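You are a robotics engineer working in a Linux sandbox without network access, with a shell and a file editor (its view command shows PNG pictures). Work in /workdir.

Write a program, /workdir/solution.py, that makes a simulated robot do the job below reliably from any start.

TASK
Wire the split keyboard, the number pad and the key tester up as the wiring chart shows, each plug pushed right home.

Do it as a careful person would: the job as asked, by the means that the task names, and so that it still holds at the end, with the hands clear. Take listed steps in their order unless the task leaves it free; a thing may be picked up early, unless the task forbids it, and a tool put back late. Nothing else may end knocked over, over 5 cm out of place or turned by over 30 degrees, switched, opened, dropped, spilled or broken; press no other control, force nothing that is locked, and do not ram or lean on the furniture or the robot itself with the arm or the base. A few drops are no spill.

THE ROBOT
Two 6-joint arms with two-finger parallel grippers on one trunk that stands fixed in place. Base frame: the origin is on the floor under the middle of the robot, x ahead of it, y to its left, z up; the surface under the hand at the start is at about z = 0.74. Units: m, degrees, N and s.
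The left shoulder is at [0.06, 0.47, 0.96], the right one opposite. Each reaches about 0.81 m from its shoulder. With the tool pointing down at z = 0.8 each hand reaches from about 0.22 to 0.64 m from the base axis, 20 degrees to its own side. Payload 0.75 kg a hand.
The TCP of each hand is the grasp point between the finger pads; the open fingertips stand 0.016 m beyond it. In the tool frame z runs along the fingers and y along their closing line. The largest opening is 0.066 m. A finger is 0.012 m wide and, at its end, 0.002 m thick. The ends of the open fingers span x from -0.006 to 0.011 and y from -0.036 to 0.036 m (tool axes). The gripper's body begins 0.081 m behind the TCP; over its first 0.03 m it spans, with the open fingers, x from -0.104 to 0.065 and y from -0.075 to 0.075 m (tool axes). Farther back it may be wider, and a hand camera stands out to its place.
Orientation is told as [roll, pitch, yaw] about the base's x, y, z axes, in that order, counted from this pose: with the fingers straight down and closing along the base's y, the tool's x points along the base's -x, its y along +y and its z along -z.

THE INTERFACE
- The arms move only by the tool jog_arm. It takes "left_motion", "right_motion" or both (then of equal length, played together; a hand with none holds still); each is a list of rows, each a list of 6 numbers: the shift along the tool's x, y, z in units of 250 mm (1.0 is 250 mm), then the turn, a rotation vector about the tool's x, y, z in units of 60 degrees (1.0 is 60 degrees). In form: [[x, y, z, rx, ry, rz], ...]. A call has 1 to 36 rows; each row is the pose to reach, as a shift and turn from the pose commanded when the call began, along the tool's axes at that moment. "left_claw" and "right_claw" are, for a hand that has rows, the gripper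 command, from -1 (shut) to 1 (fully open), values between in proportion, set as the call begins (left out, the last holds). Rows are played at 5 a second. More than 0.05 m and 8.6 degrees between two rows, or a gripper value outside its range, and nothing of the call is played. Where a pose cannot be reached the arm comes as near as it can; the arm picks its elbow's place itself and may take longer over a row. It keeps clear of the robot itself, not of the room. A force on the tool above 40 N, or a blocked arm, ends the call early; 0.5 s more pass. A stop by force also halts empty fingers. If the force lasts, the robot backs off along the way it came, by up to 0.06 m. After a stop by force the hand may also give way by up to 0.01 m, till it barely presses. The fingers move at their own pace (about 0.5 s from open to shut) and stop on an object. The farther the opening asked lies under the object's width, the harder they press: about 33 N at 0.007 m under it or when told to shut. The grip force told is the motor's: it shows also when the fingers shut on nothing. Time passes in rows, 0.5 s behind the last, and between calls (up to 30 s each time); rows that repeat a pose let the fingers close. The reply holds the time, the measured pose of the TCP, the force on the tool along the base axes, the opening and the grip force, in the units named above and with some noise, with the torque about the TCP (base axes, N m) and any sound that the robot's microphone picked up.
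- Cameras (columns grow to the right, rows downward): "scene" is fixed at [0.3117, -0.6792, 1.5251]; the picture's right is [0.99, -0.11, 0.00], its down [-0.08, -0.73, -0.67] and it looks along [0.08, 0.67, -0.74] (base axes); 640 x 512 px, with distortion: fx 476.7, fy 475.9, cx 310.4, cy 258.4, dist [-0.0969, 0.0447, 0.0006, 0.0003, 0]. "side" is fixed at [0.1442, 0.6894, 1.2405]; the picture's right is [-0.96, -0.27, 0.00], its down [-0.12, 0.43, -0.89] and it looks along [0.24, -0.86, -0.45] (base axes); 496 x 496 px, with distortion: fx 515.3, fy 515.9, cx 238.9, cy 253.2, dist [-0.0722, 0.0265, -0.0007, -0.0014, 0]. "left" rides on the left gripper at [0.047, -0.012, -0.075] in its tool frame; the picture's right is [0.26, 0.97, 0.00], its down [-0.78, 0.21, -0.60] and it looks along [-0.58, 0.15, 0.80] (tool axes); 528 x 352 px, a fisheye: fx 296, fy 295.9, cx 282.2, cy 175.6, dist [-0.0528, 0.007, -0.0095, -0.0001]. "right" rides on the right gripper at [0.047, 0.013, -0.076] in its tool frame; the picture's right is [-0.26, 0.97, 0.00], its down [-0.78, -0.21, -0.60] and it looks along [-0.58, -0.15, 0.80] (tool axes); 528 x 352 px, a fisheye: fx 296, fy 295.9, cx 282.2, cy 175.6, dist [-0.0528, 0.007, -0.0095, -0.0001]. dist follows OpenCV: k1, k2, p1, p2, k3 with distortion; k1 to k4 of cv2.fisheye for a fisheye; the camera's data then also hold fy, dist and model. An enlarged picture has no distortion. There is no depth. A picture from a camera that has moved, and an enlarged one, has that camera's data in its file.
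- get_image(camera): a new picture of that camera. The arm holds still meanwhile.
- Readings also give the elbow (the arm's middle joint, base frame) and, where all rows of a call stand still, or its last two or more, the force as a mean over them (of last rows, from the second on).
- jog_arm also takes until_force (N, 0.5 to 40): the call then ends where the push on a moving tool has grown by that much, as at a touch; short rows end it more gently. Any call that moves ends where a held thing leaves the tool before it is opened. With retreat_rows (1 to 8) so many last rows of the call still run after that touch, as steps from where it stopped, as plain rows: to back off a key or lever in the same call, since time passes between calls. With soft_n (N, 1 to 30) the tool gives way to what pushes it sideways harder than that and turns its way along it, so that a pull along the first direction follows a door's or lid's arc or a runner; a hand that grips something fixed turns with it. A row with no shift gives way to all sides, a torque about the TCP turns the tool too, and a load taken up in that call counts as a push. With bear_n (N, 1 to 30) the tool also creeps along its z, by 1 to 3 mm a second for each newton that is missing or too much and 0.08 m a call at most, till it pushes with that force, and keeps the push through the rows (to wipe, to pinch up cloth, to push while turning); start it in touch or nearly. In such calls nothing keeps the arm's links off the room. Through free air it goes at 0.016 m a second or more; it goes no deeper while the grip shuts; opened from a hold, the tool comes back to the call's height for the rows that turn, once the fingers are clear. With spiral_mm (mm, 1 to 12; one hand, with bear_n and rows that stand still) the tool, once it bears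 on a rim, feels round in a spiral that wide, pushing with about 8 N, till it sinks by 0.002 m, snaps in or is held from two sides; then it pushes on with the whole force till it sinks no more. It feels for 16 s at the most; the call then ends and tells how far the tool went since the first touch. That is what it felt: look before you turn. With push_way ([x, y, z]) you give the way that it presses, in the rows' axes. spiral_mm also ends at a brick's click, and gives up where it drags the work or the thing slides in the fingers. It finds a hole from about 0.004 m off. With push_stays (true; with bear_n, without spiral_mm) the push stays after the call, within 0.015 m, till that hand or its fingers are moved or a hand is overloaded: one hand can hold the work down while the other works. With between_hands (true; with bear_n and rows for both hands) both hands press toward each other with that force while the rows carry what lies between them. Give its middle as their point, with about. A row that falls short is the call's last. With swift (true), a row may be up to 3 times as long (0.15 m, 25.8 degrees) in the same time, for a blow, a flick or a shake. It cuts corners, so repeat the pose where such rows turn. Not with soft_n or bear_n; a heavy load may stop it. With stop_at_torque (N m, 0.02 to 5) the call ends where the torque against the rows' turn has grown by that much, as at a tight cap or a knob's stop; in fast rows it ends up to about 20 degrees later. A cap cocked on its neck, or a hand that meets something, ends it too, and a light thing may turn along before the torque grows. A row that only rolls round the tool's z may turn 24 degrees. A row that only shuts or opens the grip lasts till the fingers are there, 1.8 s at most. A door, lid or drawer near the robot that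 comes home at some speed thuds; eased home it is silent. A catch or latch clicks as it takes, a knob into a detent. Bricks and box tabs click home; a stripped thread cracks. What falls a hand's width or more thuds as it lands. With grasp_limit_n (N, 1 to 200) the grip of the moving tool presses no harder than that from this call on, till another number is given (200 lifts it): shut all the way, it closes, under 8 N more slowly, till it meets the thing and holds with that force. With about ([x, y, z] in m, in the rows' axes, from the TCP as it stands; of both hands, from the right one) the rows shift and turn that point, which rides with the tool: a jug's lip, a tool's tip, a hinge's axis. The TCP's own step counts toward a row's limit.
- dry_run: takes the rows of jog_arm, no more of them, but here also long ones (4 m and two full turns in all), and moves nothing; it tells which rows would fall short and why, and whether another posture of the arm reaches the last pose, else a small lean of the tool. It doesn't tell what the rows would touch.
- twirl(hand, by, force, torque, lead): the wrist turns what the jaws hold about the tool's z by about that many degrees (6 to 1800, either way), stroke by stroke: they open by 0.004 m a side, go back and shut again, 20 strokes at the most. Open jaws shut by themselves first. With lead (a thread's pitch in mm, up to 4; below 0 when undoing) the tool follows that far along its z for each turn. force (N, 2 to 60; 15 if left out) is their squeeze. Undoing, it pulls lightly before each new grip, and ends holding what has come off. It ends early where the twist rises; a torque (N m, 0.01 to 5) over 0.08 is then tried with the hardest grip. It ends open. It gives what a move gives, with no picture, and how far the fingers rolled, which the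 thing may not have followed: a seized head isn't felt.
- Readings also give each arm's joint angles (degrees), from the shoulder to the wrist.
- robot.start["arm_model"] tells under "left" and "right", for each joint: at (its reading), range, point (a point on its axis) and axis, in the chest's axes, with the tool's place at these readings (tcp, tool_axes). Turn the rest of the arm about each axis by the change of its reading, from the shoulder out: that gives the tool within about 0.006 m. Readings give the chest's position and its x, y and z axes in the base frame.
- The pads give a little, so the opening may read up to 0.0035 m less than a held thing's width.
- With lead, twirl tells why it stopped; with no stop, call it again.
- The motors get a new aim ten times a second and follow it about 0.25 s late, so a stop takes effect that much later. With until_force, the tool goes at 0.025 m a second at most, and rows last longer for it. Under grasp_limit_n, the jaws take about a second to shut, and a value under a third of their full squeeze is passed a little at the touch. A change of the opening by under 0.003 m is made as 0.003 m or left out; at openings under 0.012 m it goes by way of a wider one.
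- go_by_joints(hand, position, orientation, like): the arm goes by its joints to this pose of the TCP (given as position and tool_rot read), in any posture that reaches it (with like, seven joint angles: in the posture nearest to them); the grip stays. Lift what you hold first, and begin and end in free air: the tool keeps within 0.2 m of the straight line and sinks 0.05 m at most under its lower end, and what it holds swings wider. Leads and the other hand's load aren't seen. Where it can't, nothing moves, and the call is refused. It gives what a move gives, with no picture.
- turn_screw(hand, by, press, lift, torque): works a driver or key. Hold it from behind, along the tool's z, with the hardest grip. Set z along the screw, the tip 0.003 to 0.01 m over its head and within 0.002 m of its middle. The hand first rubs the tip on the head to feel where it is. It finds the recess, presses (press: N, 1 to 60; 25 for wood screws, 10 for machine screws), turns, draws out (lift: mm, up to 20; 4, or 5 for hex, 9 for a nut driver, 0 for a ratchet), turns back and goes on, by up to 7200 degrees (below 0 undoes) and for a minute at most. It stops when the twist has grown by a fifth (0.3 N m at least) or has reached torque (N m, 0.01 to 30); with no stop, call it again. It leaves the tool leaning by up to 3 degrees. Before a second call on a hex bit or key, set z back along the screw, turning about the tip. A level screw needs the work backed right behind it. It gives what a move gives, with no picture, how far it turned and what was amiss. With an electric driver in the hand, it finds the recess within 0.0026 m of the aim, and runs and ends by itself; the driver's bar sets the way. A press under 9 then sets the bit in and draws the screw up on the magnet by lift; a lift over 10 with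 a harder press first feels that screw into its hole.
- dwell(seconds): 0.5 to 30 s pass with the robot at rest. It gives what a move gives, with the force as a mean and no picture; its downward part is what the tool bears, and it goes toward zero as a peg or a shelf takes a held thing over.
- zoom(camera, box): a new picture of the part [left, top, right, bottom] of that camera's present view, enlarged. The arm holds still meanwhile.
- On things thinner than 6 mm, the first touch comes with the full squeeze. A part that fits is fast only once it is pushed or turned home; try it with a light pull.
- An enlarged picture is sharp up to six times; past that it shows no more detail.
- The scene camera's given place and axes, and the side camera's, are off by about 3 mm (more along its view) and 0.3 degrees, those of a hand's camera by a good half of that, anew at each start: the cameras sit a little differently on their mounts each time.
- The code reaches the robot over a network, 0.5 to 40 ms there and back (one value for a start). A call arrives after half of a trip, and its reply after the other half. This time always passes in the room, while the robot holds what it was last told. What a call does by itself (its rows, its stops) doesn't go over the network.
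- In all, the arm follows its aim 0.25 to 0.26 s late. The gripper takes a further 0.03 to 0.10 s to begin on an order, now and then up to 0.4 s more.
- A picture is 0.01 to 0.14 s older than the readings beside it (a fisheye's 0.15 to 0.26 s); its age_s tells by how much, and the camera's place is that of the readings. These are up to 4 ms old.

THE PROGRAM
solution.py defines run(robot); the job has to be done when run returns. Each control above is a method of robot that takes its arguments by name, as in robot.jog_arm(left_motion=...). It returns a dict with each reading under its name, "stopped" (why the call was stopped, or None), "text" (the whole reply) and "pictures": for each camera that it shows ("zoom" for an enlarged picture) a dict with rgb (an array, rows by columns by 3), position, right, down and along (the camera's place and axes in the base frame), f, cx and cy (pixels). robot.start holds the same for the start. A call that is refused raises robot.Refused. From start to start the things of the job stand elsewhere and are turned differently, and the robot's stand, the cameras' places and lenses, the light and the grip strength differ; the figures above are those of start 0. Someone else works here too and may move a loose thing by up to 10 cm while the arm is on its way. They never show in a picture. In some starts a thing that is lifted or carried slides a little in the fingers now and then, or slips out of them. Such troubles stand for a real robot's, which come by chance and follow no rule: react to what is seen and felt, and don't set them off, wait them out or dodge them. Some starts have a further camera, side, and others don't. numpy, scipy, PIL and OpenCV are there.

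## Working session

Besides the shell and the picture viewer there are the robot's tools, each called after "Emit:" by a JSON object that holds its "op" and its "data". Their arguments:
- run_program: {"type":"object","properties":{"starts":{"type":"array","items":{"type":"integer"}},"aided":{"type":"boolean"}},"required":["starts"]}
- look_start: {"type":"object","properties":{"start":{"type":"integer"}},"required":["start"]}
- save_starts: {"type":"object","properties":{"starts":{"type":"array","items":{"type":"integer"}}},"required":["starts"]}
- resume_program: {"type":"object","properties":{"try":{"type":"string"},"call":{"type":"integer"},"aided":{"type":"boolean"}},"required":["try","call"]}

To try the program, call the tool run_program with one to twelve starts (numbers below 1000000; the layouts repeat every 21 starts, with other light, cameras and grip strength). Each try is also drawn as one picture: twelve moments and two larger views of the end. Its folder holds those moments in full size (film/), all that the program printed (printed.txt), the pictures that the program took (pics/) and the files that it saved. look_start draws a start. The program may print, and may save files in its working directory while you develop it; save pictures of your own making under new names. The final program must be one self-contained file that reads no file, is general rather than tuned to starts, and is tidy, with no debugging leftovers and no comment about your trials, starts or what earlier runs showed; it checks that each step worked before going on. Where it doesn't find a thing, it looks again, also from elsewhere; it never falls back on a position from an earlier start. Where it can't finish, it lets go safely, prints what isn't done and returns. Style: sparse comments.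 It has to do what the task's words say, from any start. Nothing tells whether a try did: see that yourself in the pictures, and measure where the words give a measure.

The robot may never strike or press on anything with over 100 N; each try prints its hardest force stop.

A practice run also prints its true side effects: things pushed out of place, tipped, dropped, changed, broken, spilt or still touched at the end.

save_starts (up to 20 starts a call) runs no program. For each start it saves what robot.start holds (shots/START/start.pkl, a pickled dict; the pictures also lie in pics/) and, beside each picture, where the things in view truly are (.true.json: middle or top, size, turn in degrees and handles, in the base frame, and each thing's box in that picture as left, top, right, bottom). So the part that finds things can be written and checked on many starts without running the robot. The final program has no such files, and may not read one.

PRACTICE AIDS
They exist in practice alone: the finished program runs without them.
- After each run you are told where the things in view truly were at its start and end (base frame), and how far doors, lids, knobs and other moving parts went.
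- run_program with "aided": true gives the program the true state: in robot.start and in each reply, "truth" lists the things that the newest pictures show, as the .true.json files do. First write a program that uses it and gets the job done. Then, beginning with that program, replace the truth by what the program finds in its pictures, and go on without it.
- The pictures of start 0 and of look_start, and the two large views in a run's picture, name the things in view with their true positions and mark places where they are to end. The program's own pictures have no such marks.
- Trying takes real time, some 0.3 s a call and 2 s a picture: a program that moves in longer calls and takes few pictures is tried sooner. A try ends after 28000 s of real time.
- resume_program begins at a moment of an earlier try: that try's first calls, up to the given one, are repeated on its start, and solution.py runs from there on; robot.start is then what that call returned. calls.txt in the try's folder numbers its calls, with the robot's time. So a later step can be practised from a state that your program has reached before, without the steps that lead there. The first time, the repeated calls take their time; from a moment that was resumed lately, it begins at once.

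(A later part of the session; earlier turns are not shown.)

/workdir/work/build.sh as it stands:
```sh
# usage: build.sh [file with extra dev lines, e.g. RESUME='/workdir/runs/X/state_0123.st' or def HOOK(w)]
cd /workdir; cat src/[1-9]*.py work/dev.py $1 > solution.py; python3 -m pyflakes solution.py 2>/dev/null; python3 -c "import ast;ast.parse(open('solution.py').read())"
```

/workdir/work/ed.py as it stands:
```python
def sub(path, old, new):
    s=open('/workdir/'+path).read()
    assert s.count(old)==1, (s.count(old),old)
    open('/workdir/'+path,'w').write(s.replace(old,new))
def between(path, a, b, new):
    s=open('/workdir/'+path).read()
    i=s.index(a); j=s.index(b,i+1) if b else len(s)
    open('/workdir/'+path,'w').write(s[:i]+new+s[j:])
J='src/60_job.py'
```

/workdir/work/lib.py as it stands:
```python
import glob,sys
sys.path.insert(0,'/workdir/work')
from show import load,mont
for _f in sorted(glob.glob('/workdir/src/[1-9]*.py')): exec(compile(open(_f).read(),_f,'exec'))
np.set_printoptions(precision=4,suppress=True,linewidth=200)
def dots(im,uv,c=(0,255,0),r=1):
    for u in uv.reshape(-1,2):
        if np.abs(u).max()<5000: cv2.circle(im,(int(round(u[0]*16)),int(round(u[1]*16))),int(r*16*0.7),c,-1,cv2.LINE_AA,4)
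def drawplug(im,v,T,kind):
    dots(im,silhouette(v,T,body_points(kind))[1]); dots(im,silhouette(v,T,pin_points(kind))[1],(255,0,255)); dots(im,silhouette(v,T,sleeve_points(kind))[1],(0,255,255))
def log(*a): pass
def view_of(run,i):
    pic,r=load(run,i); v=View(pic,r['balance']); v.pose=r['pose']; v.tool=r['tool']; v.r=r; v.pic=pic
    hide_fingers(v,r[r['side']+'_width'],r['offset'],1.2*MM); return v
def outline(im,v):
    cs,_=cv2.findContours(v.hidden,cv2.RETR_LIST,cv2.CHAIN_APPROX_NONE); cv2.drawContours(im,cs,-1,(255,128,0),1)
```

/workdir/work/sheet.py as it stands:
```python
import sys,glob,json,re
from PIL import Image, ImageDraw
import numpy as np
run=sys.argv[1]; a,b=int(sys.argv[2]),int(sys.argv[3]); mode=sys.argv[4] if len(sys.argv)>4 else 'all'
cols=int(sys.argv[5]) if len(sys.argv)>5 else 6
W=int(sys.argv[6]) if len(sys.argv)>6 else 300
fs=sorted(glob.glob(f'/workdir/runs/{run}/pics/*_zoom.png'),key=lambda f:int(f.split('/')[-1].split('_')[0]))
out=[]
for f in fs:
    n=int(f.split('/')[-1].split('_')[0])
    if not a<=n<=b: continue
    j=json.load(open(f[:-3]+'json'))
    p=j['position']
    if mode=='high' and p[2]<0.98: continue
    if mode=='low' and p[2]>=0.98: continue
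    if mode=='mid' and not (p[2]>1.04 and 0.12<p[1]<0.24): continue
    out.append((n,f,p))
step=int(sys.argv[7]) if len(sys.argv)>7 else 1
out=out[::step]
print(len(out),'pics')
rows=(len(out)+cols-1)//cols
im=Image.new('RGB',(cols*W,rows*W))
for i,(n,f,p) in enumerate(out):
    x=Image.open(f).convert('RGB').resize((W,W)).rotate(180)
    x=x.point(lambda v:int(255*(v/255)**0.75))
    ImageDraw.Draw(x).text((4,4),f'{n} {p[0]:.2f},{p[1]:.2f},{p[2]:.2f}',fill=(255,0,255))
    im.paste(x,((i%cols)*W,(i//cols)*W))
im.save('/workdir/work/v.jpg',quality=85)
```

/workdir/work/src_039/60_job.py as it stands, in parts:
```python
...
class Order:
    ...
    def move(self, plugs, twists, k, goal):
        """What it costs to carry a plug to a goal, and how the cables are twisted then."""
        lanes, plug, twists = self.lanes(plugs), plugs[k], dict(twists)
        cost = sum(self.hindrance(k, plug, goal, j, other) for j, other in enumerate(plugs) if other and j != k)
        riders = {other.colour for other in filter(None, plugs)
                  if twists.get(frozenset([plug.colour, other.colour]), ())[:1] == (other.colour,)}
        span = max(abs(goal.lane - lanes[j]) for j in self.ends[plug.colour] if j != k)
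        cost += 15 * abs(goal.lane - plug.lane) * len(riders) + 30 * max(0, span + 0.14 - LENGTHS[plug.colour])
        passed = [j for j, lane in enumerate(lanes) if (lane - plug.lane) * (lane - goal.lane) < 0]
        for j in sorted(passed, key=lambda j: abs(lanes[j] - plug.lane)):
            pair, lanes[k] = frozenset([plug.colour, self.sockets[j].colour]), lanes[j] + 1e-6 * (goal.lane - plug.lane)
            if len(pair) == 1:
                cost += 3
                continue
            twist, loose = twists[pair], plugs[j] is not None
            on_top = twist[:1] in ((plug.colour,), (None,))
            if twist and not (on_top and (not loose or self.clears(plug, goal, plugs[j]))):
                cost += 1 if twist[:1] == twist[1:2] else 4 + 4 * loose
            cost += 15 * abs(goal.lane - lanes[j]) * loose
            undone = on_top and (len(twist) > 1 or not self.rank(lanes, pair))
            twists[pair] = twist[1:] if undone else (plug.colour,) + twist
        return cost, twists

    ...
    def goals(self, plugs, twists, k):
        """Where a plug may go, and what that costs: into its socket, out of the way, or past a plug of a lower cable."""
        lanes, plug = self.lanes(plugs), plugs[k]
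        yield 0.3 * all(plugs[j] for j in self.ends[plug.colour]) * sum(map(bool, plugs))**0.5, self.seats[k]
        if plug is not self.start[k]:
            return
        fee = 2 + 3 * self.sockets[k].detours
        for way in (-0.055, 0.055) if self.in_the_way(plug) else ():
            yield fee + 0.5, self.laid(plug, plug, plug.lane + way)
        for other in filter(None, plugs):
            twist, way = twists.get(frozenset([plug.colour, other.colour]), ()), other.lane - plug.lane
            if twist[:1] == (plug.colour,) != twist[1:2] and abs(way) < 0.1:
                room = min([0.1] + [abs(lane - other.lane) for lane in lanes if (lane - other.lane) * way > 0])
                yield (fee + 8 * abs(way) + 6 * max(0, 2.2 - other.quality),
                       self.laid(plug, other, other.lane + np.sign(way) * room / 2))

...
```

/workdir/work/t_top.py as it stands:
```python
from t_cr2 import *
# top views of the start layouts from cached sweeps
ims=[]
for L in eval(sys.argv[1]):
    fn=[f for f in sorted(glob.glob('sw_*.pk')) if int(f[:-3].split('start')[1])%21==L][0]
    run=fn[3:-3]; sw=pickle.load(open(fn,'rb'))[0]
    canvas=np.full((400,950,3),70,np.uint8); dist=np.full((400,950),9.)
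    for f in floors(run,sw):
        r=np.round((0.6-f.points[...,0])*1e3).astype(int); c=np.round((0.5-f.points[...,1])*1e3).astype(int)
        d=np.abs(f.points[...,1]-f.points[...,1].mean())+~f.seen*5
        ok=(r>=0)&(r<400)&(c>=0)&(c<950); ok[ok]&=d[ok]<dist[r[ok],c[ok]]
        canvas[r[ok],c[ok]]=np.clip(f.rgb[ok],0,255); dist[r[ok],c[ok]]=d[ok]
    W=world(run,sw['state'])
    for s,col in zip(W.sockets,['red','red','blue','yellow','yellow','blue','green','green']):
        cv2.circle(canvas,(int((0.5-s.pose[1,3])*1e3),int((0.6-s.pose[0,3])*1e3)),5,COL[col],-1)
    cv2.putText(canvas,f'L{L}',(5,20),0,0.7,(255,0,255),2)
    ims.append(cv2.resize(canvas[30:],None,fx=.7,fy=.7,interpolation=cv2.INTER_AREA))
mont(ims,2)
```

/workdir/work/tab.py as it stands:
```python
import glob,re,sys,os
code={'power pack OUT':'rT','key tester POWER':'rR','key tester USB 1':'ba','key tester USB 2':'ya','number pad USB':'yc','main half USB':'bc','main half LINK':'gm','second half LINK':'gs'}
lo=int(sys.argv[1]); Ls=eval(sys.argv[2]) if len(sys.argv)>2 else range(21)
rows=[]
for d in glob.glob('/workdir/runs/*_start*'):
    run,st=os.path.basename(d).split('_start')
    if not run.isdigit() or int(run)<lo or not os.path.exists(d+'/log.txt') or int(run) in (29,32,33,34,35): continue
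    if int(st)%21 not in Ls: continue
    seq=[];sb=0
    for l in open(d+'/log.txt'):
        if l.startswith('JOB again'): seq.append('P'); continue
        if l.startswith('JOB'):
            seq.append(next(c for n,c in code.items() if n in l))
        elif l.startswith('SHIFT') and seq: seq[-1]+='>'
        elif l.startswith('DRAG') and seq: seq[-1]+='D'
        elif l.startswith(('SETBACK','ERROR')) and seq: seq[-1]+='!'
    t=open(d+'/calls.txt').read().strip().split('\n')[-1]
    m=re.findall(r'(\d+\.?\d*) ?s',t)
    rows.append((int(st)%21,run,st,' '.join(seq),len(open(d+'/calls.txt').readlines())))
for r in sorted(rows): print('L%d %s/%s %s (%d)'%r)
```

```bash
cd /workdir/work; python3 - <<'E'
from ed import *
sub(J,"cost += 1 if twist[:1] == twist[1:2] else 4 + 4 * loose","cost += (1 if twist[:1] == twist[1:2] else 4) + 4 * loose")
E
python3 t_ord.py "[0]" "range(21)" | cut -c1-100; echo; python3 - <<'E'
from ed import *
sub(J,"if twist[:1] == (plug.colour,) != twist[1:2] and abs(way) < 0.1:","if twist[:1] == (plug.colour,) and abs(way) < 0.15:")
E
python3 t_ord.py "[0]" "range(21)"| cut -c1-100; python3 t_top.py "[0,1,7,14,15,16,19,20]"
```

```text
L0 r0 ry:y  | plan 17.8 749 yc rT ya rR bc ba gm gs 0.3s
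L1 r0 ry:r  | plan 13.9 1136 bc rR>66 ba gm gs yc ya rR rT 0.4s
L2 r0 ry:y bg:b  | plan 6.5 156 yc ya>-89 rT rR ya gm bc ba gs 0.1s
L3 r0 ry:y  | plan 8.5 329 ba>-55 yc ya>-98 rT rR ya bc ba gm gs 0.3s
L4 r0 ry:r by:yb  | plan 8.7 381 rT rR>73 rR ya yc>-84 bc ba yc gm gs 0.3s
L4 r0 ry:r by:yb  | plan 8.7 265 rT rR>73 rR ya yc>-84 bc ba yc gm gs 0.1s
L5 r0 bg:g  | plan 7.8 415 rR rT yc ya gm>-74 bc ba gm gs 0.2s
L6 r0   | plan 2.8 89 yc ya rR rT bc ba gm gs 0.0s
L7 r0 br:b ry:y by:b  | plan 12.2 549 ba>-94 yc ya>-88 rT rR ya ba bc gm gs 0.3s
L7 r0 br:b ry:y by:b  | plan 11.7 447 ba>-101 yc ya>-88 rT rR ya ba bc gm gs 0.3s
L8 r0   | plan 3.3 82 yc ya rR rT bc ba gm gs 0.0s
L9 r0   | plan 4.7 83 rT rR bc ya ba yc gm gs 0.1s
L10 r0 ry:r  | plan 5.7 82 rT rR yc ya bc ba gm gs 0.1s
L11 r0 by:y  | plan 6.7 310 rT rR ya>54 ba yc ya bc gm gs 0.1s
L12 r0 ry:r  | plan 3.3 31 rT rR yc ya bc ba gm gs 0.1s
L13 r0 ry:y bg:gb  | plan 8.3 320 ya>-55 rT rR ya yc gm bc ba gs 0.2s
L14 r0 by:b  | plan 6.4 243 yc ba>-54 ya rR rT ba bc gs gm 0.1s
L15 r0 br:rr by:yy bg:bb  | plan 8.0 123 ya rR rT ba>-55 yc ba bc gm 0.1s
L15 r0 bg:b  | plan 6.3 234 gs gm bc ba>-55 yc ya ba rR rT 0.1s
L16 r0 ry:y bg:b  | plan 7.4 319 yc ya>-108 rT rR ya gm bc ba gs 0.2s
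L17 r0 ry:r  | plan 3.7 38 rT ya rR yc bc ba gm gs 0.0s
L18 r0 ry:r  | plan 3.1 37 rT ya rR yc bc ba gm gs 0.1s
L19 r0 ry:y  | plan 6.9 256 gs gm bc yc rR ba ya rT 0.1s
L20 r0 ry:r bg:gg  | plan 11.8 245 rT ya rR bc>-54 yc gs gm bc ba 0.1s

L0 r0 ry:y  | plan 11.1 224 yc ya>-179 rT rR ya bc ba gm gs 0.2s
L1 r0 ry:r  | plan 13.9 1545 bc rR>66 ba gm gs yc ya rR rT 0.8s
L2 r0 ry:y bg:b  | plan 6.5 156 yc ya>-89 rT rR ya gm bc ba gs 0.1s
L3 r0 ry:y  | plan 8.5 339 ba>-55 yc ya>-98 rT rR ya bc ba gm gs 0.2s
L4 r0 ry:r by:yb  | plan 8.7 382 rT rR>73 rR ya yc>-84 bc ba yc gm gs 0.3s
L4 r0 ry:r by:yb  | plan 8.7 266 rT rR>73 rR ya yc>-84 bc ba yc gm gs 0.2s
L5 r0 bg:g  | plan 7.8 454 rR rT yc ya gm>-74 bc ba gm gs 0.2s
L6 r0   | plan 2.8 89 yc ya rR rT bc ba gm gs 0.0s
L7 r0 br:b ry:y by:b  | plan 12.2 584 ba>-94 yc ya>-88 rT rR ya ba bc gm gs 0.4s
L7 r0 br:b ry:y by:b  | plan 11.7 485 ba>-101 yc ya>-88 rT rR ya ba bc gm gs 0.3s
L8 r0   | plan 3.3 82 yc ya rR rT bc ba gm gs 0.0s
L9 r0   | plan 4.7 83 rT rR bc ya ba yc gm gs 0.0s
L10 r0 ry:r  | plan 5.7 82 rT rR yc ya bc ba gm gs 0.1s
L11 r0 by:y  | plan 6.7 311 rT rR ya>54 ba yc ya bc gm gs 0.1s
L12 r0 ry:r  | plan 3.3 31 rT rR yc ya bc ba gm gs 0.1s
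L13 r0 ry:y bg:gb  | plan 8.3 325 ya>-55 rT rR ya yc gm bc ba gs 0.2s
L14 r0 by:b  | plan 6.4 244 yc ba>-54 ya rR rT ba bc gs gm 0.1s
L15 r0 br:rr by:yy bg:bb  | plan 8.0 142 ya rR rT ba>-55 yc ba bc gm 0.1s
L15 r0 bg:b  | plan 6.3 235 gs gm bc ba>-55 yc ya ba rR rT 0.1s
L16 r0 ry:y bg:b  | plan 7.4 327 yc ya>-108 rT rR ya gm bc ba gs 0.2s
L17 r0 ry:r  | plan 3.7 38 rT ya rR yc bc ba gm gs 0.0s
L18 r0 ry:r  | plan 3.1 37 rT ya rR yc bc ba gm gs 0.1s
L19 r0 ry:y  | plan 6.9 257 gs gm bc yc rR ba ya rT 0.1s
L20 r0 ry:r bg:gg  | plan 11.8 623 rT ya rR bc>-54 yc gs gm bc ba 0.5s
```

View /workdir/work/v.jpg

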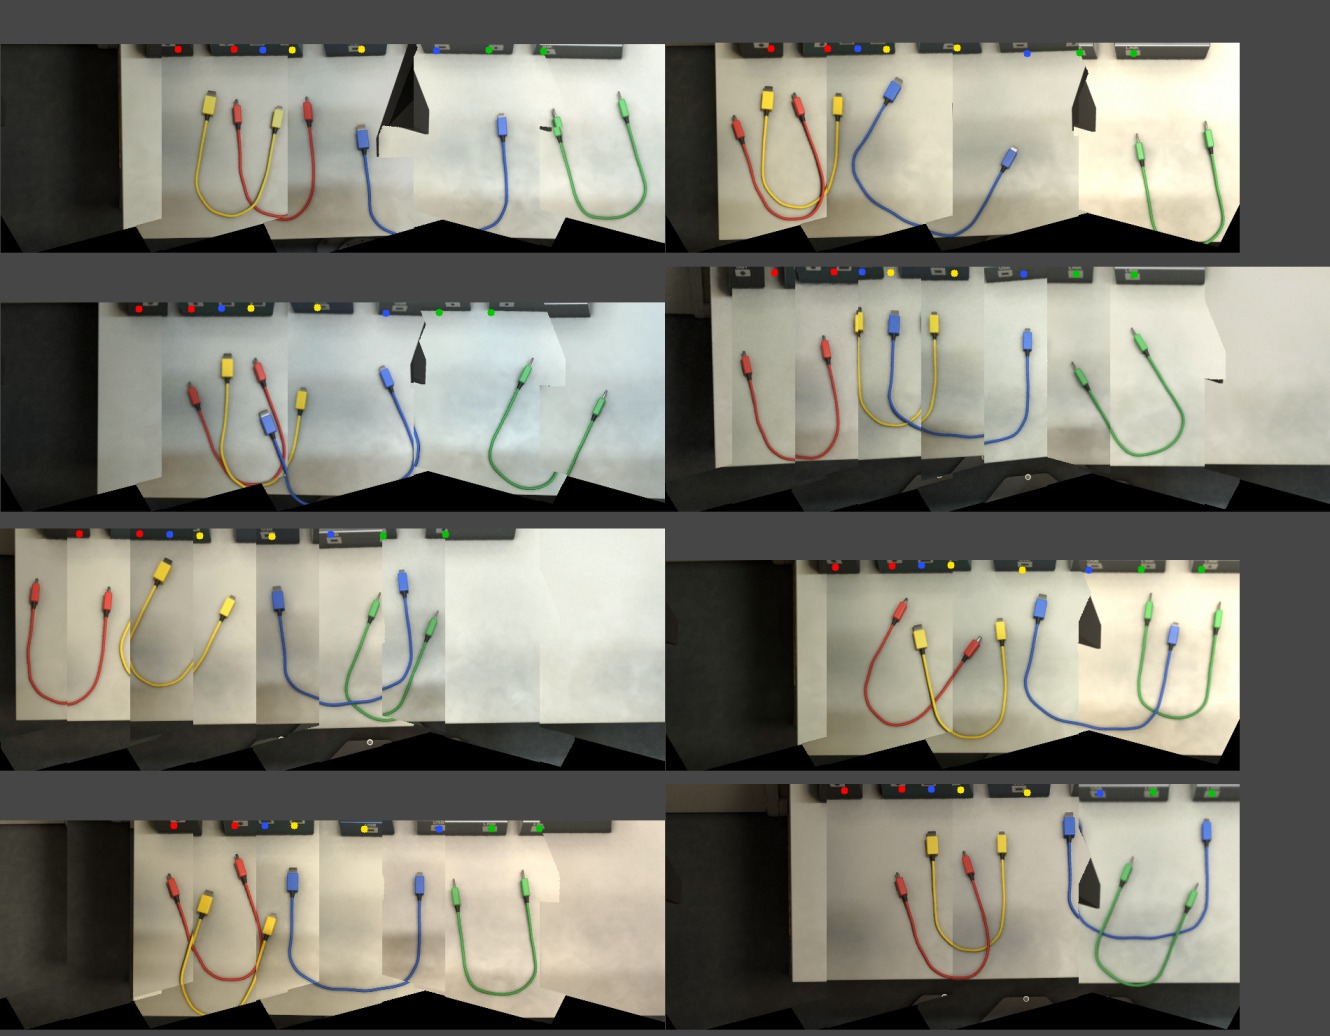

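```bash
cd /workdir; rm work/sw_039_start78.pk; sh work/build.sh; cp -r src work/src_040
```

```text
(no output)
```

Emit:
{"op": "run_program", "data": {"starts": [84,78,43,41,79,98,40,60,48,54,59,50], "aided": true}}

```text
start 84: the program ran to its end; ended at 825 s after 635 calls; force stops 0; side effects: none; picture: runs/040_start84/film.png
truly, at the start (base frame, m): red cable middle [0.319, 0.101, 0.743]; red plug middle [0.41, 0.156, 0.745], turned -87.0 degrees; red plug middle [0.416, 0.056, 0.745], turned -87.0 degrees; yellow cable middle [0.321, 0.167, 0.744]; yellow plug middle [0.424, 0.197, 0.744], turned -102.0 degrees; yellow plug middle [0.402, 0.099, 0.744], turned -102.0 degrees; blue cable middle [0.277, -0.125, 0.742]; blue plug middle [0.374, -0.021, 0.744], turned -84.0 degrees; blue plug middle [0.391, -0.209, 0.744], turned -84.0 degrees; green cable middle [0.319, -0.365, 0.743]; green plug middle [0.397, -0.288, 0.745], turned -73.0 degrees; green plug middle [0.426, -0.384, 0.745], turned -73.0 degrees; key tester middle [0.538, 0.128, 0.767], turned -93.0 degrees; power pack middle [0.537, 0.25, 0.773], turned -89.0 degrees; number pad middle [0.528, -0.015, 0.761], turned -96.0 degrees; main keyboard half middle [0.535, -0.157, 0.761], turned -93.0 degrees
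truly, at the end (base frame, m): red cable middle [0.392, 0.209, 0.754]; red plug middle [0.486, 0.249, 0.768], turned -90.0 degrees; red plug middle [0.486, 0.169, 0.768], turned -90.0 degrees; yellow cable middle [0.393, 0.036, 0.751]; yellow plug middle [0.486, 0.085, 0.768], turned -90.0 degrees; yellow plug middle [0.485, -0.016, 0.755], turned -90.0 degrees; blue cable middle [0.388, 0.002, 0.751]; blue plug middle [0.486, 0.127, 0.768], turned -90.0 degrees; blue plug middle [0.485, -0.122, 0.755], turned -90.0 degrees; green cable middle [0.392, -0.236, 0.747]; green plug middle [0.488, -0.197, 0.755], turned -90.0 degrees; green plug middle [0.489, -0.277, 0.755], turned -90.0 degrees; second keyboard half middle [0.549, -0.317, 0.761], turned -90.0 degrees; power pack middle [0.549, 0.249, 0.773], turned -90.0 degrees; main keyboard half middle [0.549, -0.157, 0.761], turned -90.0 degrees; key tester middle [0.549, 0.127, 0.767], turned -90.0 degrees

start 78: the program ran to its end; ended at 739 s after 610 calls; force stops 0; side effects: none; picture: runs/040_start78/film.png
truly, at the start (base frame, m): red cable middle [0.365, 0.399, 0.743]; red plug middle [0.465, 0.437, 0.745], turned -97.0 degrees; red plug middle [0.453, 0.338, 0.745], turned -97.0 degrees; yellow cable middle [0.391, 0.268, 0.743]; yellow plug middle [0.497, 0.269, 0.744], turned -118.0 degrees; yellow plug middle [0.45, 0.18, 0.744], turned -118.0 degrees; blue cable middle [0.366, 0.005, 0.743]; blue plug middle [0.461, 0.11, 0.744], turned -84.0 degrees; blue plug middle [0.48, -0.078, 0.744], turned -84.0 degrees; green cable middle [0.348, -0.035, 0.743]; green plug middle [0.456, -0.025, 0.745], turned -112.0 degrees; green plug middle [0.419, -0.118, 0.745],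 turned -112.0 degrees; main keyboard half middle [0.57, -0.005, 0.761], turned -89.0 degrees; second keyboard half middle [0.58, -0.174, 0.761], turned -91.0 degrees; key tester middle [0.593, 0.267, 0.767], turned -90.0 degrees; power pack middle [0.589, 0.393, 0.773], turned -93.0 degrees
truly, at the end (base frame, m): red cable middle [0.443, 0.35, 0.755]; red plug middle [0.536, 0.393, 0.768], turned -90.0 degrees; red plug middle [0.536, 0.309, 0.768], turned -90.0 degrees; yellow cable middle [0.443, 0.176, 0.751]; yellow plug middle [0.536, 0.225, 0.768], turned -90.0 degrees; yellow plug middle [0.535, 0.122, 0.755], turned -90.0 degrees; blue cable middle [0.436, 0.147, 0.751]; blue plug middle [0.536, 0.267, 0.768], turned -90.0 degrees; blue plug middle [0.534, 0.029, 0.755], turned -90.0 degrees; green cable middle [0.442, -0.09, 0.747]; green plug middle [0.538, -0.046, 0.755], turned -90.0 degrees; green plug middle [0.538, -0.137, 0.755], turned -91.0 degrees; power pack middle [0.599, 0.393, 0.773], turned -90.0 degrees; key tester middle [0.599, 0.267, 0.767], turned -90.0 degrees; second keyboard half middle [0.599, -0.177, 0.761], turned -90.0 degrees; number pad middle [0.599, 0.122, 0.761], turned -90.0 degrees

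start 43: the program ran to its end; ended at 676 s after 553 calls; force stops 0; side effects: none; picture: runs/040_start43/film.png
truly, at the start (base frame, m): red cable middle [0.317, 0.312, 0.744]; red plug middle [0.391, 0.384, 0.745], turned -73.0 degrees; red plug middle [0.423, 0.296, 0.745], turned -72.0 degrees; yellow cable middle [0.333, 0.3, 0.743]; yellow plug middle [0.432, 0.341, 0.744], turned -96.0 degrees; yellow plug middle [0.42, 0.241, 0.744], turned -94.0 degrees; blue cable middle [0.301, 0.138, 0.742]; blue plug middle [0.441, 0.163, 0.744], turned -121.0 degrees; blue plug middle [0.341, 0.002, 0.744], turned -121.0 degrees; green cable middle [0.279, -0.249, 0.743]; green plug middle [0.365, -0.182, 0.745], turned -80.0 degrees; green plug middle [0.383, -0.28, 0.745], turned -80.0 degrees; main keyboard half middle [0.536, -0.056, 0.761], turned -90.0 degrees; power pack middle [0.544, 0.345, 0.773], turned -86.0 degrees; number pad middle [0.537, 0.079, 0.761], turned -87.0 degrees; key tester middle [0.538, 0.223, 0.767], turned -91.0 degrees
truly, at the end (base frame, m): red cable middle [0.393, 0.305, 0.754]; red plug middle [0.486, 0.346, 0.768], turned -90.0 degrees; red plug middle [0.486, 0.265, 0.768], turned -90.0 degrees; yellow cable middle [0.393, 0.13, 0.752]; yellow plug middle [0.486, 0.181, 0.768], turned -90.0 degrees; yellow plug middle [0.485, 0.079, 0.755], turned -90.0 degrees; blue cable middle [0.388, 0.099, 0.749]; blue plug middle [0.486, 0.223, 0.768], turned -90.0 degrees; blue plug middle [0.483, -0.026, 0.755], turned -89.0 degrees; green cable middle [0.392, -0.136, 0.747]; green plug middle [0.488, -0.1, 0.755], turned -90.0 degrees; green plug middle [0.488, -0.173, 0.755], turned -90.0 degrees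; power pack middle [0.549, 0.346, 0.773], turned -90.0 degrees; key tester middle [0.549, 0.223, 0.767], turned -90.0 degrees; second keyboard half middle [0.549, -0.213, 0.761], turned -90.0 degrees; number pad middle [0.549, 0.079, 0.761], turned -90.0 degrees

start 41: the program ran to its end; ended at 793 s after 602 calls; force stops 0; side effects: none; picture: runs/040_start41/film.png
truly, at the start (base frame, m): red cable middle [0.341, 0.084, 0.744]; red plug middle [0.416, 0.158, 0.745], turned -73.0 degrees; red plug middle [0.446, 0.063, 0.745], turned -74.0 degrees; yellow cable middle [0.382, 0.061, 0.743]; yellow plug middle [0.475, 0.113, 0.744], turned -88.0 degrees; yellow plug middle [0.475, 0.014, 0.744], turned -90.0 degrees; blue cable middle [0.395, -0.179, 0.742]; blue plug middle [0.5, -0.084, 0.744], turned -90.0 degrees; blue plug middle [0.5, -0.273, 0.744], turned -89.0 degrees; green cable middle [0.335, -0.167, 0.744]; green plug middle [0.444, -0.157, 0.745], turned -113.0 degrees; green plug middle [0.405, -0.25, 0.745], turned -112.0 degrees; key tester middle [0.577, 0.119, 0.767], turned -91.0 degrees; number pad middle [0.575, -0.013, 0.761], turned -91.0 degrees; power pack middle [0.59, 0.245, 0.773], turned -93.0 degrees; main keyboard half middle [0.598, -0.153, 0.761], turned -90.0 degrees
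truly, at the end (base frame, m): red cable middle [0.442, 0.204, 0.754]; red plug middle [0.536, 0.244, 0.768], turned -90.0 degrees; red plug middle [0.536, 0.163, 0.768], turned -90.0 degrees; yellow cable middle [0.443, 0.036, 0.751]; yellow plug middle [0.536, 0.079, 0.768], turned -90.0 degrees; yellow plug middle [0.535, -0.014, 0.755], turned -90.0 degrees; blue cable middle [0.437, 0.0, 0.751]; blue plug middle [0.536, 0.121, 0.768], turned -90.0 degrees; blue plug middle [0.535, -0.119, 0.755], turned -90.0 degrees; green cable middle [0.442, -0.234, 0.747]; green plug middle [0.538, -0.194, 0.755], turned -90.0 degrees; green plug middle [0.538, -0.278, 0.755], turned -90.0 degrees; second keyboard half middle [0.599, -0.318, 0.761], turned -90.0 degrees; power pack middle [0.599, 0.243, 0.773], turned -90.0 degrees; main keyboard half middle [0.599, -0.154, 0.761], turned -90.0 degrees; key tester middle [0.599, 0.121, 0.767], turned -90.0 degrees

start 79: the program ran to its end; ended at 709 s after 575 calls; force stops 0; side effects: none; picture: runs/040_start79/film.png
truly, at the start (base frame, m): red cable middle [0.332, 0.163, 0.743]; red plug middle [0.44, 0.165, 0.745], turned -118.0 degrees; red plug middle [0.383, 0.062, 0.745], turned -126.0 degrees; yellow cable middle [0.311, 0.066, 0.744]; yellow plug middle [0.399, 0.136, 0.744], turned -79.0 degrees; yellow plug middle [0.407, 0.021, 0.744], turned -84.0 degrees; blue cable middle [0.319, -0.109, 0.743]; blue plug middle [0.44, -0.036, 0.744], turned -101.0 degrees; blue plug middle [0.404, -0.221, 0.744], turned -101.0 degrees; green cable middle [0.341, -0.224, 0.743]; green plug middle [0.443, -0.186, 0.745], turned -97.0 degrees; green plug middle [0.431, -0.285, 0.745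], turned -97.0 degrees; key tester middle [0.542, 0.125, 0.767], turned -84.0 degrees; power pack middle [0.54, 0.254, 0.773], turned -90.0 degrees; number pad middle [0.548, -0.014, 0.761], turned -90.0 degrees; main keyboard half middle [0.543, -0.147, 0.761], turned -85.0 degrees
truly, at the end (base frame, m): red cable middle [0.392, 0.213, 0.754]; red plug middle [0.486, 0.253, 0.768], turned -90.0 degrees; red plug middle [0.486, 0.171, 0.768], turned -90.0 degrees; yellow cable middle [0.395, 0.046, 0.751]; yellow plug middle [0.486, 0.087, 0.768], turned -90.0 degrees; yellow plug middle [0.485, -0.014, 0.754], turned -90.0 degrees; blue cable middle [0.385, 0.013, 0.749]; blue plug middle [0.486, 0.129, 0.768], turned -90.0 degrees; blue plug middle [0.485, -0.11, 0.755], turned -90.0 degrees; green cable middle [0.392, -0.227, 0.747]; green plug middle [0.488, -0.184, 0.755], turned -90.0 degrees; green plug middle [0.488, -0.271, 0.755], turned -90.0 degrees; power pack middle [0.549, 0.253, 0.773], turned -90.0 degrees; second keyboard half middle [0.549, -0.311, 0.761], turned -90.0 degrees; main keyboard half middle [0.549, -0.144, 0.761], turned -90.0 degrees; key tester middle [0.549, 0.129, 0.767], turned -90.0 degrees

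start 98: the program ran to its end; ended at 664 s after 545 calls; force stops 0; side effects: none; picture: runs/040_start98/film.png
truly, at the start (base frame, m): red cable middle [0.344, 0.296, 0.743]; red plug middle [0.429, 0.361, 0.745], turned -81.0 degrees; red plug middle [0.445, 0.262, 0.745], turned -81.0 degrees; yellow cable middle [0.387, 0.164, 0.743]; yellow plug middle [0.483, 0.21, 0.744], turned -92.0 degrees; yellow plug middle [0.478, 0.11, 0.744], turned -92.0 degrees; blue cable middle [0.36, 0.075, 0.743]; blue plug middle [0.477, 0.158, 0.744], turned -96.0 degrees; blue plug middle [0.454, -0.03, 0.744], turned -96.0 degrees; green cable middle [0.353, -0.184, 0.743]; green plug middle [0.41, -0.091, 0.745], turned -59.0 degrees; green plug middle [0.461, -0.176, 0.745], turned -59.0 degrees; key tester middle [0.589, 0.232, 0.767], turned -85.0 degrees; main keyboard half middle [0.571, -0.045, 0.761], turned -86.0 degrees; power pack middle [0.591, 0.355, 0.773], turned -83.0 degrees; number pad middle [0.573, 0.096, 0.761], turned -89.0 degrees
truly, at the end (base frame, m): red cable middle [0.443, 0.316, 0.754]; red plug middle [0.536, 0.358, 0.768], turned -90.0 degrees; red plug middle [0.536, 0.275, 0.768], turned -90.0 degrees; yellow cable middle [0.444, 0.138, 0.751]; yellow plug middle [0.536, 0.192, 0.768], turned -90.0 degrees; yellow plug middle [0.535, 0.095, 0.755], turned -90.0 degrees; blue cable middle [0.434, 0.118, 0.75]; blue plug middle [0.536, 0.234, 0.768], turned -90.0 degrees; blue plug middle [0.535, -0.009, 0.754], turned -91.0 degrees; green cable middle [0.442, -0.127, 0.747]; green plug middle [0.538, -0.084, 0.755], turned -90.0 degrees; green plug middle [0.538, -0.168, 0.755], turned -90.0 degrees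; power pack middle [0.599, 0.358, 0.773], turned -90.0 degrees; key tester middle [0.599, 0.233, 0.767], turned -90.0 degrees; second keyboard half middle [0.599, -0.208, 0.761], turned -90.0 degrees

start 40: the program ran to its end; ended at 699 s after 582 calls; force stops 0; side effects: none; picture: runs/040_start40/film.png
truly, at the start (base frame, m): red cable middle [0.342, 0.18, 0.743]; red plug middle [0.416, 0.257, 0.745], turned -71.0 degrees; red plug middle [0.448, 0.163, 0.745], turned -72.0 degrees; yellow cable middle [0.288, 0.195, 0.744]; yellow plug middle [0.395, 0.214, 0.745], turned -106.0 degrees; yellow plug middle [0.36, 0.119, 0.745], turned -107.0 degrees; blue cable middle [0.318, -0.007, 0.742]; blue plug middle [0.425, 0.086, 0.744], turned -91.0 degrees; blue plug middle [0.421, -0.103, 0.744], turned -91.0 degrees; green cable middle [0.32, -0.217, 0.743]; green plug middle [0.409, -0.155, 0.745], turned -83.0 degrees; green plug middle [0.422, -0.254, 0.745], turned -82.0 degrees; main keyboard half middle [0.523, -0.163, 0.761], turned -94.0 degrees; second keyboard half middle [0.529, -0.312, 0.761], turned -91.0 degrees; number pad middle [0.536, -0.025, 0.761], turned -85.0 degrees; key tester middle [0.545, 0.12, 0.767], turned -89.0 degrees
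truly, at the end (base frame, m): red cable middle [0.393, 0.206, 0.754]; red plug middle [0.486, 0.25, 0.768], turned -90.0 degrees; red plug middle [0.486, 0.163, 0.768], turned -90.0 degrees; yellow cable middle [0.393, 0.027, 0.752]; yellow plug middle [0.486, 0.079, 0.768], turned -90.0 degrees; yellow plug middle [0.485, -0.023, 0.755], turned -90.0 degrees; blue cable middle [0.389, -0.004, 0.749]; blue plug middle [0.486, 0.121, 0.768], turned -90.0 degrees; blue plug middle [0.485, -0.129, 0.755], turned -90.0 degrees; green cable middle [0.392, -0.239, 0.747]; green plug middle [0.489, -0.203, 0.755], turned -90.0 degrees; green plug middle [0.489, -0.272, 0.755], turned -90.0 degrees; second keyboard half middle [0.549, -0.312, 0.761], turned -90.0 degrees; power pack middle [0.549, 0.25, 0.773], turned -90.0 degrees; main keyboard half middle [0.549, -0.163, 0.761], turned -90.0 degrees; key tester middle [0.549, 0.121, 0.767], turned -90.0 degrees

start 60: the program ran to its end; ended at 665 s after 533 calls; force stops 0; side effects: none; picture: runs/040_start60/film.png
truly, at the start (base frame, m): red cable middle [0.274, 0.155, 0.744]; red plug middle [0.385, 0.159, 0.745], turned -114.0 degrees; red plug middle [0.329, 0.062, 0.746], turned -122.0 degrees; yellow cable middle [0.318, 0.066, 0.743]; yellow plug middle [0.41, 0.12, 0.744], turned -88.0 degrees; yellow plug middle [0.412, 0.02, 0.744], turned -88.0 degrees; blue cable middle [0.293, -0.129, 0.742]; blue plug middle [0.397, -0.033, 0.744], turned -89.0 degrees; blue plug middle [0.399, -0.222, 0.744], turned -89.0 degrees; green cable middle [0.333, -0.338, 0.743]; green plug middle [0.425, -0.281, 0.745], turned -86.0 degrees; green plug middle [0.433, -0.381, 0.745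], turned -86.0 degrees; key tester middle [0.531, 0.129, 0.767], turned -87.0 degrees; power pack middle [0.548, 0.25, 0.773], turned -90.0 degrees; number pad middle [0.544, -0.017, 0.761], turned -84.0 degrees; main keyboard half middle [0.548, -0.153, 0.761], turned -90.0 degrees
truly, at the end (base frame, m): red cable middle [0.393, 0.211, 0.754]; red plug middle [0.486, 0.25, 0.768], turned -90.0 degrees; red plug middle [0.486, 0.171, 0.768], turned -90.0 degrees; yellow cable middle [0.393, 0.039, 0.751]; yellow plug middle [0.486, 0.087, 0.768], turned -90.0 degrees; yellow plug middle [0.485, -0.014, 0.755], turned -90.0 degrees; blue cable middle [0.388, 0.005, 0.751]; blue plug middle [0.486, 0.129, 0.768], turned -90.0 degrees; blue plug middle [0.484, -0.119, 0.755], turned -90.0 degrees; green cable middle [0.392, -0.23, 0.747]; green plug middle [0.488, -0.194, 0.755], turned -90.0 degrees; green plug middle [0.488, -0.268, 0.755], turned -90.0 degrees; second keyboard half middle [0.549, -0.308, 0.761], turned -90.0 degrees; power pack middle [0.549, 0.25, 0.773], turned -90.0 degrees; main keyboard half middle [0.549, -0.153, 0.761], turned -90.0 degrees; key tester middle [0.549, 0.129, 0.767], turned -90.0 degrees

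start 48: the program ran to its end; ended at 823 s after 648 calls; force stops 0; side effects: none; picture: runs/040_start48/film.png
truly, at the start (base frame, m): red cable middle [0.353, 0.301, 0.743]; red plug middle [0.453, 0.339, 0.745], turned -97.0 degrees; red plug middle [0.44, 0.239, 0.745], turned -97.0 degrees; yellow cable middle [0.355, 0.155, 0.743]; yellow plug middle [0.453, 0.196, 0.744], turned -96.0 degrees; yellow plug middle [0.443, 0.096, 0.744], turned -95.0 degrees; blue cable middle [0.328, -0.004, 0.742]; blue plug middle [0.466, 0.03, 0.744], turned -118.0 degrees; blue plug middle [0.377, -0.136, 0.744], turned -118.0 degrees; green cable middle [0.35, -0.271, 0.743]; green plug middle [0.452, -0.235, 0.745], turned -98.0 degrees; green plug middle [0.438, -0.334, 0.745], turned -98.0 degrees; key tester middle [0.579, 0.167, 0.767], turned -93.0 degrees; power pack middle [0.579, 0.3, 0.773], turned -89.0 degrees; main keyboard half middle [0.583, -0.099, 0.761], turned -88.0 degrees; number pad middle [0.598, 0.036, 0.761], turned -90.0 degrees
truly, at the end (base frame, m): red cable middle [0.443, 0.254, 0.754]; red plug middle [0.536, 0.299, 0.768], turned -90.0 degrees; red plug middle [0.536, 0.209, 0.768], turned -90.0 degrees; yellow cable middle [0.443, 0.085, 0.751]; yellow plug middle [0.536, 0.126, 0.768], turned -90.0 degrees; yellow plug middle [0.535, 0.037, 0.755], turned -90.0 degrees; blue cable middle [0.436, 0.056, 0.751]; blue plug middle [0.536, 0.168, 0.768], turned -90.0 degrees; blue plug middle [0.535, -0.065, 0.755], turned -90.0 degrees; green cable middle [0.442, -0.177, 0.747]; green plug middle [0.538, -0.139, 0.755], turned -90.0 degrees; green plug middle [0.539, -0.218, 0.755], turned -90.0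 degrees; power pack middle [0.599, 0.299, 0.773], turned -90.0 degrees; second keyboard half middle [0.599, -0.258, 0.761], turned -90.0 degrees; key tester middle [0.599, 0.167, 0.767], turned -90.0 degrees; main keyboard half middle [0.599, -0.099, 0.761], turned -90.0 degrees

start 54: the program ran to its end; ended at 656 s after 542 calls; force stops 0; side effects: none; picture: runs/040_start54/film.png
truly, at the start (base frame, m): red cable middle [0.325, 0.189, 0.744]; red plug middle [0.425, 0.225, 0.745], turned -97.0 degrees; red plug middle [0.412, 0.126, 0.745], turned -98.0 degrees; yellow cable middle [0.345, 0.147, 0.743]; yellow plug middle [0.445, 0.186, 0.744], turned -97.0 degrees; yellow plug middle [0.43, 0.087, 0.744], turned -97.0 degrees; blue cable middle [0.255, -0.1, 0.742]; blue plug middle [0.314, 0.029, 0.744], turned -66.0 degrees; blue plug middle [0.389, -0.144, 0.744], turned -66.0 degrees; green cable middle [0.281, -0.338, 0.743]; green plug middle [0.332, -0.242, 0.745], turned -56.0 degrees; green plug middle [0.388, -0.325, 0.745], turned -56.0 degrees; key tester middle [0.535, 0.182, 0.767], turned -92.0 degrees; power pack middle [0.535, 0.302, 0.773], turned -93.0 degrees; main keyboard half middle [0.531, -0.093, 0.761], turned -86.0 degrees; number pad middle [0.528, 0.049, 0.761], turned -92.0 degrees
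truly, at the end (base frame, m): red cable middle [0.392, 0.262, 0.754]; red plug middle [0.486, 0.3, 0.768], turned -90.0 degrees; red plug middle [0.486, 0.223, 0.768], turned -90.0 degrees; yellow cable middle [0.393, 0.098, 0.751]; yellow plug middle [0.486, 0.14, 0.768], turned -90.0 degrees; yellow plug middle [0.485, 0.049, 0.755], turned -90.0 degrees; blue cable middle [0.386, 0.062, 0.751]; blue plug middle [0.486, 0.181, 0.768], turned -90.0 degrees; blue plug middle [0.485, -0.057, 0.755], turned -90.0 degrees; green cable middle [0.392, -0.176, 0.748]; green plug middle [0.488, -0.132, 0.755], turned -90.0 degrees; green plug middle [0.488, -0.221, 0.755], turned -90.0 degrees; power pack middle [0.549, 0.3, 0.773], turned -90.0 degrees; second keyboard half middle [0.549, -0.261, 0.761], turned -90.0 degrees; key tester middle [0.549, 0.181, 0.767], turned -90.0 degrees; main keyboard half middle [0.549, -0.092, 0.761], turned -90.0 degrees

start 59: the program ran to its end; ended at 702 s after 564 calls; force stops 0; side effects: none; picture: runs/040_start59/film.png
truly, at the start (base frame, m): red cable middle [0.267, 0.127, 0.744]; red plug middle [0.367, 0.166, 0.745], turned -92.0 degrees; red plug middle [0.355, 0.077, 0.746], turned -90.0 degrees; yellow cable middle [0.337, 0.088, 0.743]; yellow plug middle [0.429, 0.142, 0.744], turned -87.0 degrees; yellow plug middle [0.433, 0.042, 0.744], turned -88.0 degrees; blue cable middle [0.3, -0.132, 0.742]; blue plug middle [0.415, -0.048, 0.744], turned -96.0 degrees; blue plug middle [0.395, -0.236, 0.744], turned -96.0 degrees; green cable middle [0.297, -0.337, 0.743]; green plug middle [0.389, -0.279, 0.745], turned -85.0 degrees; green plug middle [0.397, -0.379, 0.745], turned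 -85.0 degrees; power pack middle [0.522, 0.241, 0.773], turned -93.0 degrees; key tester middle [0.537, 0.121, 0.767], turned -93.0 degrees; number pad middle [0.548, -0.014, 0.761], turned -90.0 degrees; main keyboard half middle [0.539, -0.145, 0.761], turned -85.0 degrees
truly, at the end (base frame, m): red cable middle [0.392, 0.203, 0.754]; red plug middle [0.486, 0.242, 0.768], turned -91.0 degrees; red plug middle [0.486, 0.162, 0.768], turned -90.0 degrees; yellow cable middle [0.393, 0.036, 0.751]; yellow plug middle [0.486, 0.078, 0.768], turned -90.0 degrees; yellow plug middle [0.485, -0.014, 0.755], turned -90.0 degrees; blue cable middle [0.385, 0.006, 0.751]; blue plug middle [0.486, 0.12, 0.768], turned -90.0 degrees; blue plug middle [0.485, -0.108, 0.755], turned -90.0 degrees; green cable middle [0.392, -0.231, 0.747]; green plug middle [0.489, -0.183, 0.755], turned -90.0 degrees; green plug middle [0.489, -0.282, 0.755], turned -91.0 degrees; second keyboard half middle [0.549, -0.322, 0.761], turned -90.0 degrees; power pack middle [0.549, 0.241, 0.773], turned -91.0 degrees; main keyboard half middle [0.549, -0.143, 0.761], turned -90.0 degrees; key tester middle [0.549, 0.12, 0.767], turned -90.0 degrees

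start 50: the program ran to its end; ended at 658 s after 533 calls; force stops 0; side effects: none; picture: runs/040_start50/film.png
truly, at the start (base frame, m): red cable middle [0.32, 0.348, 0.743]; red plug middle [0.416, 0.394, 0.745], turned -92.0 degrees; red plug middle [0.413, 0.294, 0.745], turned -92.0 degrees; yellow cable middle [0.288, 0.144, 0.743]; yellow plug middle [0.365, 0.216, 0.744], turned -74.0 degrees; yellow plug middle [0.391, 0.121, 0.744], turned -77.0 degrees; blue cable middle [0.245, -0.049, 0.741]; blue plug middle [0.304, 0.069, 0.744], turned -75.0 degrees; blue plug middle [0.38, -0.088, 0.744], turned -64.0 degrees; green cable middle [0.293, -0.209, 0.743]; green plug middle [0.4, -0.191, 0.745], turned -108.0 degrees; green plug middle [0.369, -0.286, 0.745], turned -108.0 degrees; main keyboard half middle [0.54, -0.046, 0.761], turned -92.0 degrees; number pad middle [0.548, 0.086, 0.761], turned -90.0 degrees; key tester middle [0.542, 0.236, 0.767], turned -88.0 degrees; second keyboard half middle [0.544, -0.2, 0.761], turned -92.0 degrees
truly, at the end (base frame, m): red cable middle [0.393, 0.323, 0.755]; red plug middle [0.486, 0.367, 0.768], turned -90.0 degrees; red plug middle [0.486, 0.28, 0.768], turned -90.0 degrees; yellow cable middle [0.393, 0.143, 0.751]; yellow plug middle [0.486, 0.196, 0.768], turned -90.0 degrees; yellow plug middle [0.485, 0.086, 0.755], turned -90.0 degrees; blue cable middle [0.388, 0.112, 0.751]; blue plug middle [0.486, 0.238, 0.768], turned -90.0 degrees; blue plug middle [0.484, -0.013, 0.755], turned -90.0 degrees; green cable middle [0.392, -0.124, 0.747]; green plug middle [0.488, -0.088, 0.755], turned -90.0 degrees; green plug middle [0.488, -0.163, 0.755], turned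 -90.0 degrees; power pack middle [0.549, 0.367, 0.773], turned -90.0 degrees; key tester middle [0.549, 0.238, 0.767], turned -90.0 degrees; second keyboard half middle [0.549, -0.203, 0.761], turned -90.0 degrees; number pad middle [0.549, 0.086, 0.761], turned -90.0 degrees
```

```bash
cd /workdir; python3 work/tab.py 40; grep -E "check|pressed" runs/040_start43/log.txt | cut -c1-150; ls runs/040_start43 | grep -v pkl | grep -v state
```

```text
L0 040/84 yc> rR> yc ya> rT rR ya bc ba gm gs (635)
L1 040/43 bc rR> yc ba ya gm gs rR rT (553)
L6 040/48 yc ya rR rT bc gm gs ba! baD ba (648)
L8 040/50 yc ya rR rT bc ba gm gs (533)
L12 040/54 rT rR yc ya bc ba gm gs (542)
L14 040/98 gs gm yc ya rR rT ba bc (545)
L15 040/78 gm gs bc> bc ba> yc ya ba rR rT (609)
L16 040/79 yc ya> rT rR ya gm bc ba> gs ba (575)
L17 040/59 rT rR yc! ya bc gm gs yc ba (564)
L18 040/60 rT ya rR yc bc ba gm gs (533)
L19 040/40 gs gm bc yc rR ba ya rT (582)
L20 040/41 rT rR gm gs> bc> gs yc ya bc ba> ba (602)
  pressed 18 [6.8 -0.8 0. ] 1
  check main half USB 0.87 1.00 0.88 [0.9 -0.4 -0.9] [0.1 -0.3 0. ] 0.00
  pressed 21 [6.1 -0.5 0.4] 1
  check number pad USB 0.99 1.00 0.86 [0.7 0.3 -0.7] [0.2 0.2 0. ] 0.00
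  pressed 21 [8.7 -0.2 -0.1] 1
  check key tester USB 1 0.82 1.00 0.90 [0.1 0.3 -0.1] [0. 0.3 0. ] 0.00
  pressed 18 [8.3 -0.5 -0.4] 1
  check key tester USB 2 0.96 0.98 0.83 [0.7 0.4 -0.7] [0.1 0.3 0. ] 0.00
  pressed 21 [13.7 -3.9 -0.5] 1
  check main half LINK 0.94 1.00 0.90 [1.1 -0.1 -1.7] [-0.3 0. 0. ] 0.00
  pressed 18 [14.4 -0.5 -0.4] 1
  check second half LINK 0.74 1.00 0.91 [1.1 -0.1 -1.5] [-0.2 0. 0. ] 0.00
  pressed 18 [9.5 -0.5 -0.3] 1
  check key tester POWER 0.96 1.00 0.94 [1.3 0.2 -1.6] [-0.2 -0. -0. ] 0.00
  pressed 18 [9. -0.5 -0.3] 1
  check power pack OUT 0.97 1.00 0.95 [1.2 0.2 -1.6] [-0.3 -0. -0. ] 0.00
  check power pack OUT 0.97 1.00 0.95 [1.2 0.2 -1.6] [-0.2 -0.1 0. ] 0.00
  check key tester POWER 0.94 1.00 0.95 [1. 0.1 -1.2] [-0.2 0. 0. ] 0.00
  check key tester USB 1 1.00 1.00 0.91 [0.7 0.3 -0.7] [0. 0.3 -0. ] 0.00
  check key tester USB 2 0.97 0.98 0.84 [0.7 0.4 -0.7] [0.1 0.3 0. ] 0.00
  check number pad USB 0.99 1.00 0.85 [0.8 0.3 -0.8] [0.2 0.3 0. ] 0.00
  check main half USB 0.95 1.00 0.87 [1. -0.5 -1.1] [0.1 -0.4 0. ] 0.00
  check main half LINK 0.99 1.00 0.90 [1.2 -0.1 -1.7] [-0.2 0. 0. ] 0.00
  check second half LINK 0.98 0.99 0.92 [1.4 -0.1 -1.9] [-0.1 0. 0. ] 0.00
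calls.txt
film
film.png
first.st
log.txt
pics
printed.txt
solution.py
```

```bash
cd /workdir; grep -E "^  (order|plan)|JOB|SETBACK|SHIFT|DRAG|STOP" runs/040_start48/log.txt | cut -c1-170; python3 work/sheet.py 040_start48 100 600 mid 5 380
```

```text
  order  [320.3 223.5 9.7 179.5 76.7 -133.3 -232.4 -335.8] seen 
  plan 3.3 100 yc ya rR rT bc ba gm gs
JOB number pad USB [453. 74.9 739.3] [1.6 1.5 -7.9] 2.67 left -24 0.0 0
  order by:yy [341.6 238. 28.9 189.3 35.7 -133.6 -232.5 -335.4] seen y>b349 y>b445 y>b353 y>b353
  plan 2.8 57 ya rR rT bc ba gm gs
JOB key tester USB 2 [462.6 195.6 737.8] [-3.5 0.3 29. ] 2.62 left -16 0.0 0
  order by:yy [338.6 241.6 32.9 125. 35.7 -133.4 -232.2 -335. ] seen y>b375 y>b456 y>b376
  plan 2.8 39 rR rT bc ba gm gs
JOB key tester POWER [447.8 239.8 739.7] [4. 2.9 -8. ] 2.67 left -12 0.1 0
  order by:yy [341.5 210. 34.7 123.3 35.7 -133.2 -232.2 -335.7] seen y>b457 y>b384 y>b375 y>b451 y>b381
  plan 2.0 17 rT bc ba gm gs
JOB power pack OUT [468.8 346.5 740.1] [3. 3. 22.8] 2.63 left -12 0.1 0
  order by:yy [301. 210. -135.1 123.3 35.7 -133.5 -232.4 -335.5] seen y>b442 y>b375
  plan 6.0 14 bc ba gm gs
JOB main half USB [386.4 -139.4 737.8] [4.2 0. -26.9] 2.65 right -16 0.0 0
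  order by:yy [301. 210. 30.8 123.3 35.7 -58.9 -231. -332.7] seen y>b372 y>b441 y>b373 y>b378
  plan 1.5 5 gm gs ba
JOB main half LINK [458.3 -233.2 740. ] [-4.6 3. -9.7] 2.66 right -16 0.0 0
  order by:yy [301. 210. 22.5 123.3 35.7 -58.5 -134.9 -327.5] seen y>b449 y>b381
  plan 1.0 2 gs ba
JOB second half LINK [446.7 -337.2 740.3] [2.8 2.6 -48.5] 2.32 right -16 0.0 0
  order by:yy [301. 210. 30.1 123.3 35.7 -58.5 -134.9 -213.3] seen y>b443 y>b374 y>b372 y>b378
  plan 1.5 1 ba
JOB key tester USB 1 [462.2 23.7 742.8] [1.2 -0.3 -29.5] 2.04 left -16 0.0 0
SETBACK the blue plug lies under a cable
  order by:yy [301. 211.4 29.3 124.6 35.7 -58.5 -134.9 -213.3] seen y>b461 y>b387
  plan 3.4 1 ba
JOB key tester USB 1 [476.2 23. 741.8] [1.8 1. -29.2] 2.07 left -20 0.0 0
DRAG blue
  order  [301. 211.4 22.1 124.6 35.7 -58.5 -134.9 -213.3] seen 
  plan 2.0 1 ba
JOB key tester USB 1 [420.9 23.2 740.7] [1.5 2.6 5. ] 2.54 left -20 0.0 0
6 pics
```

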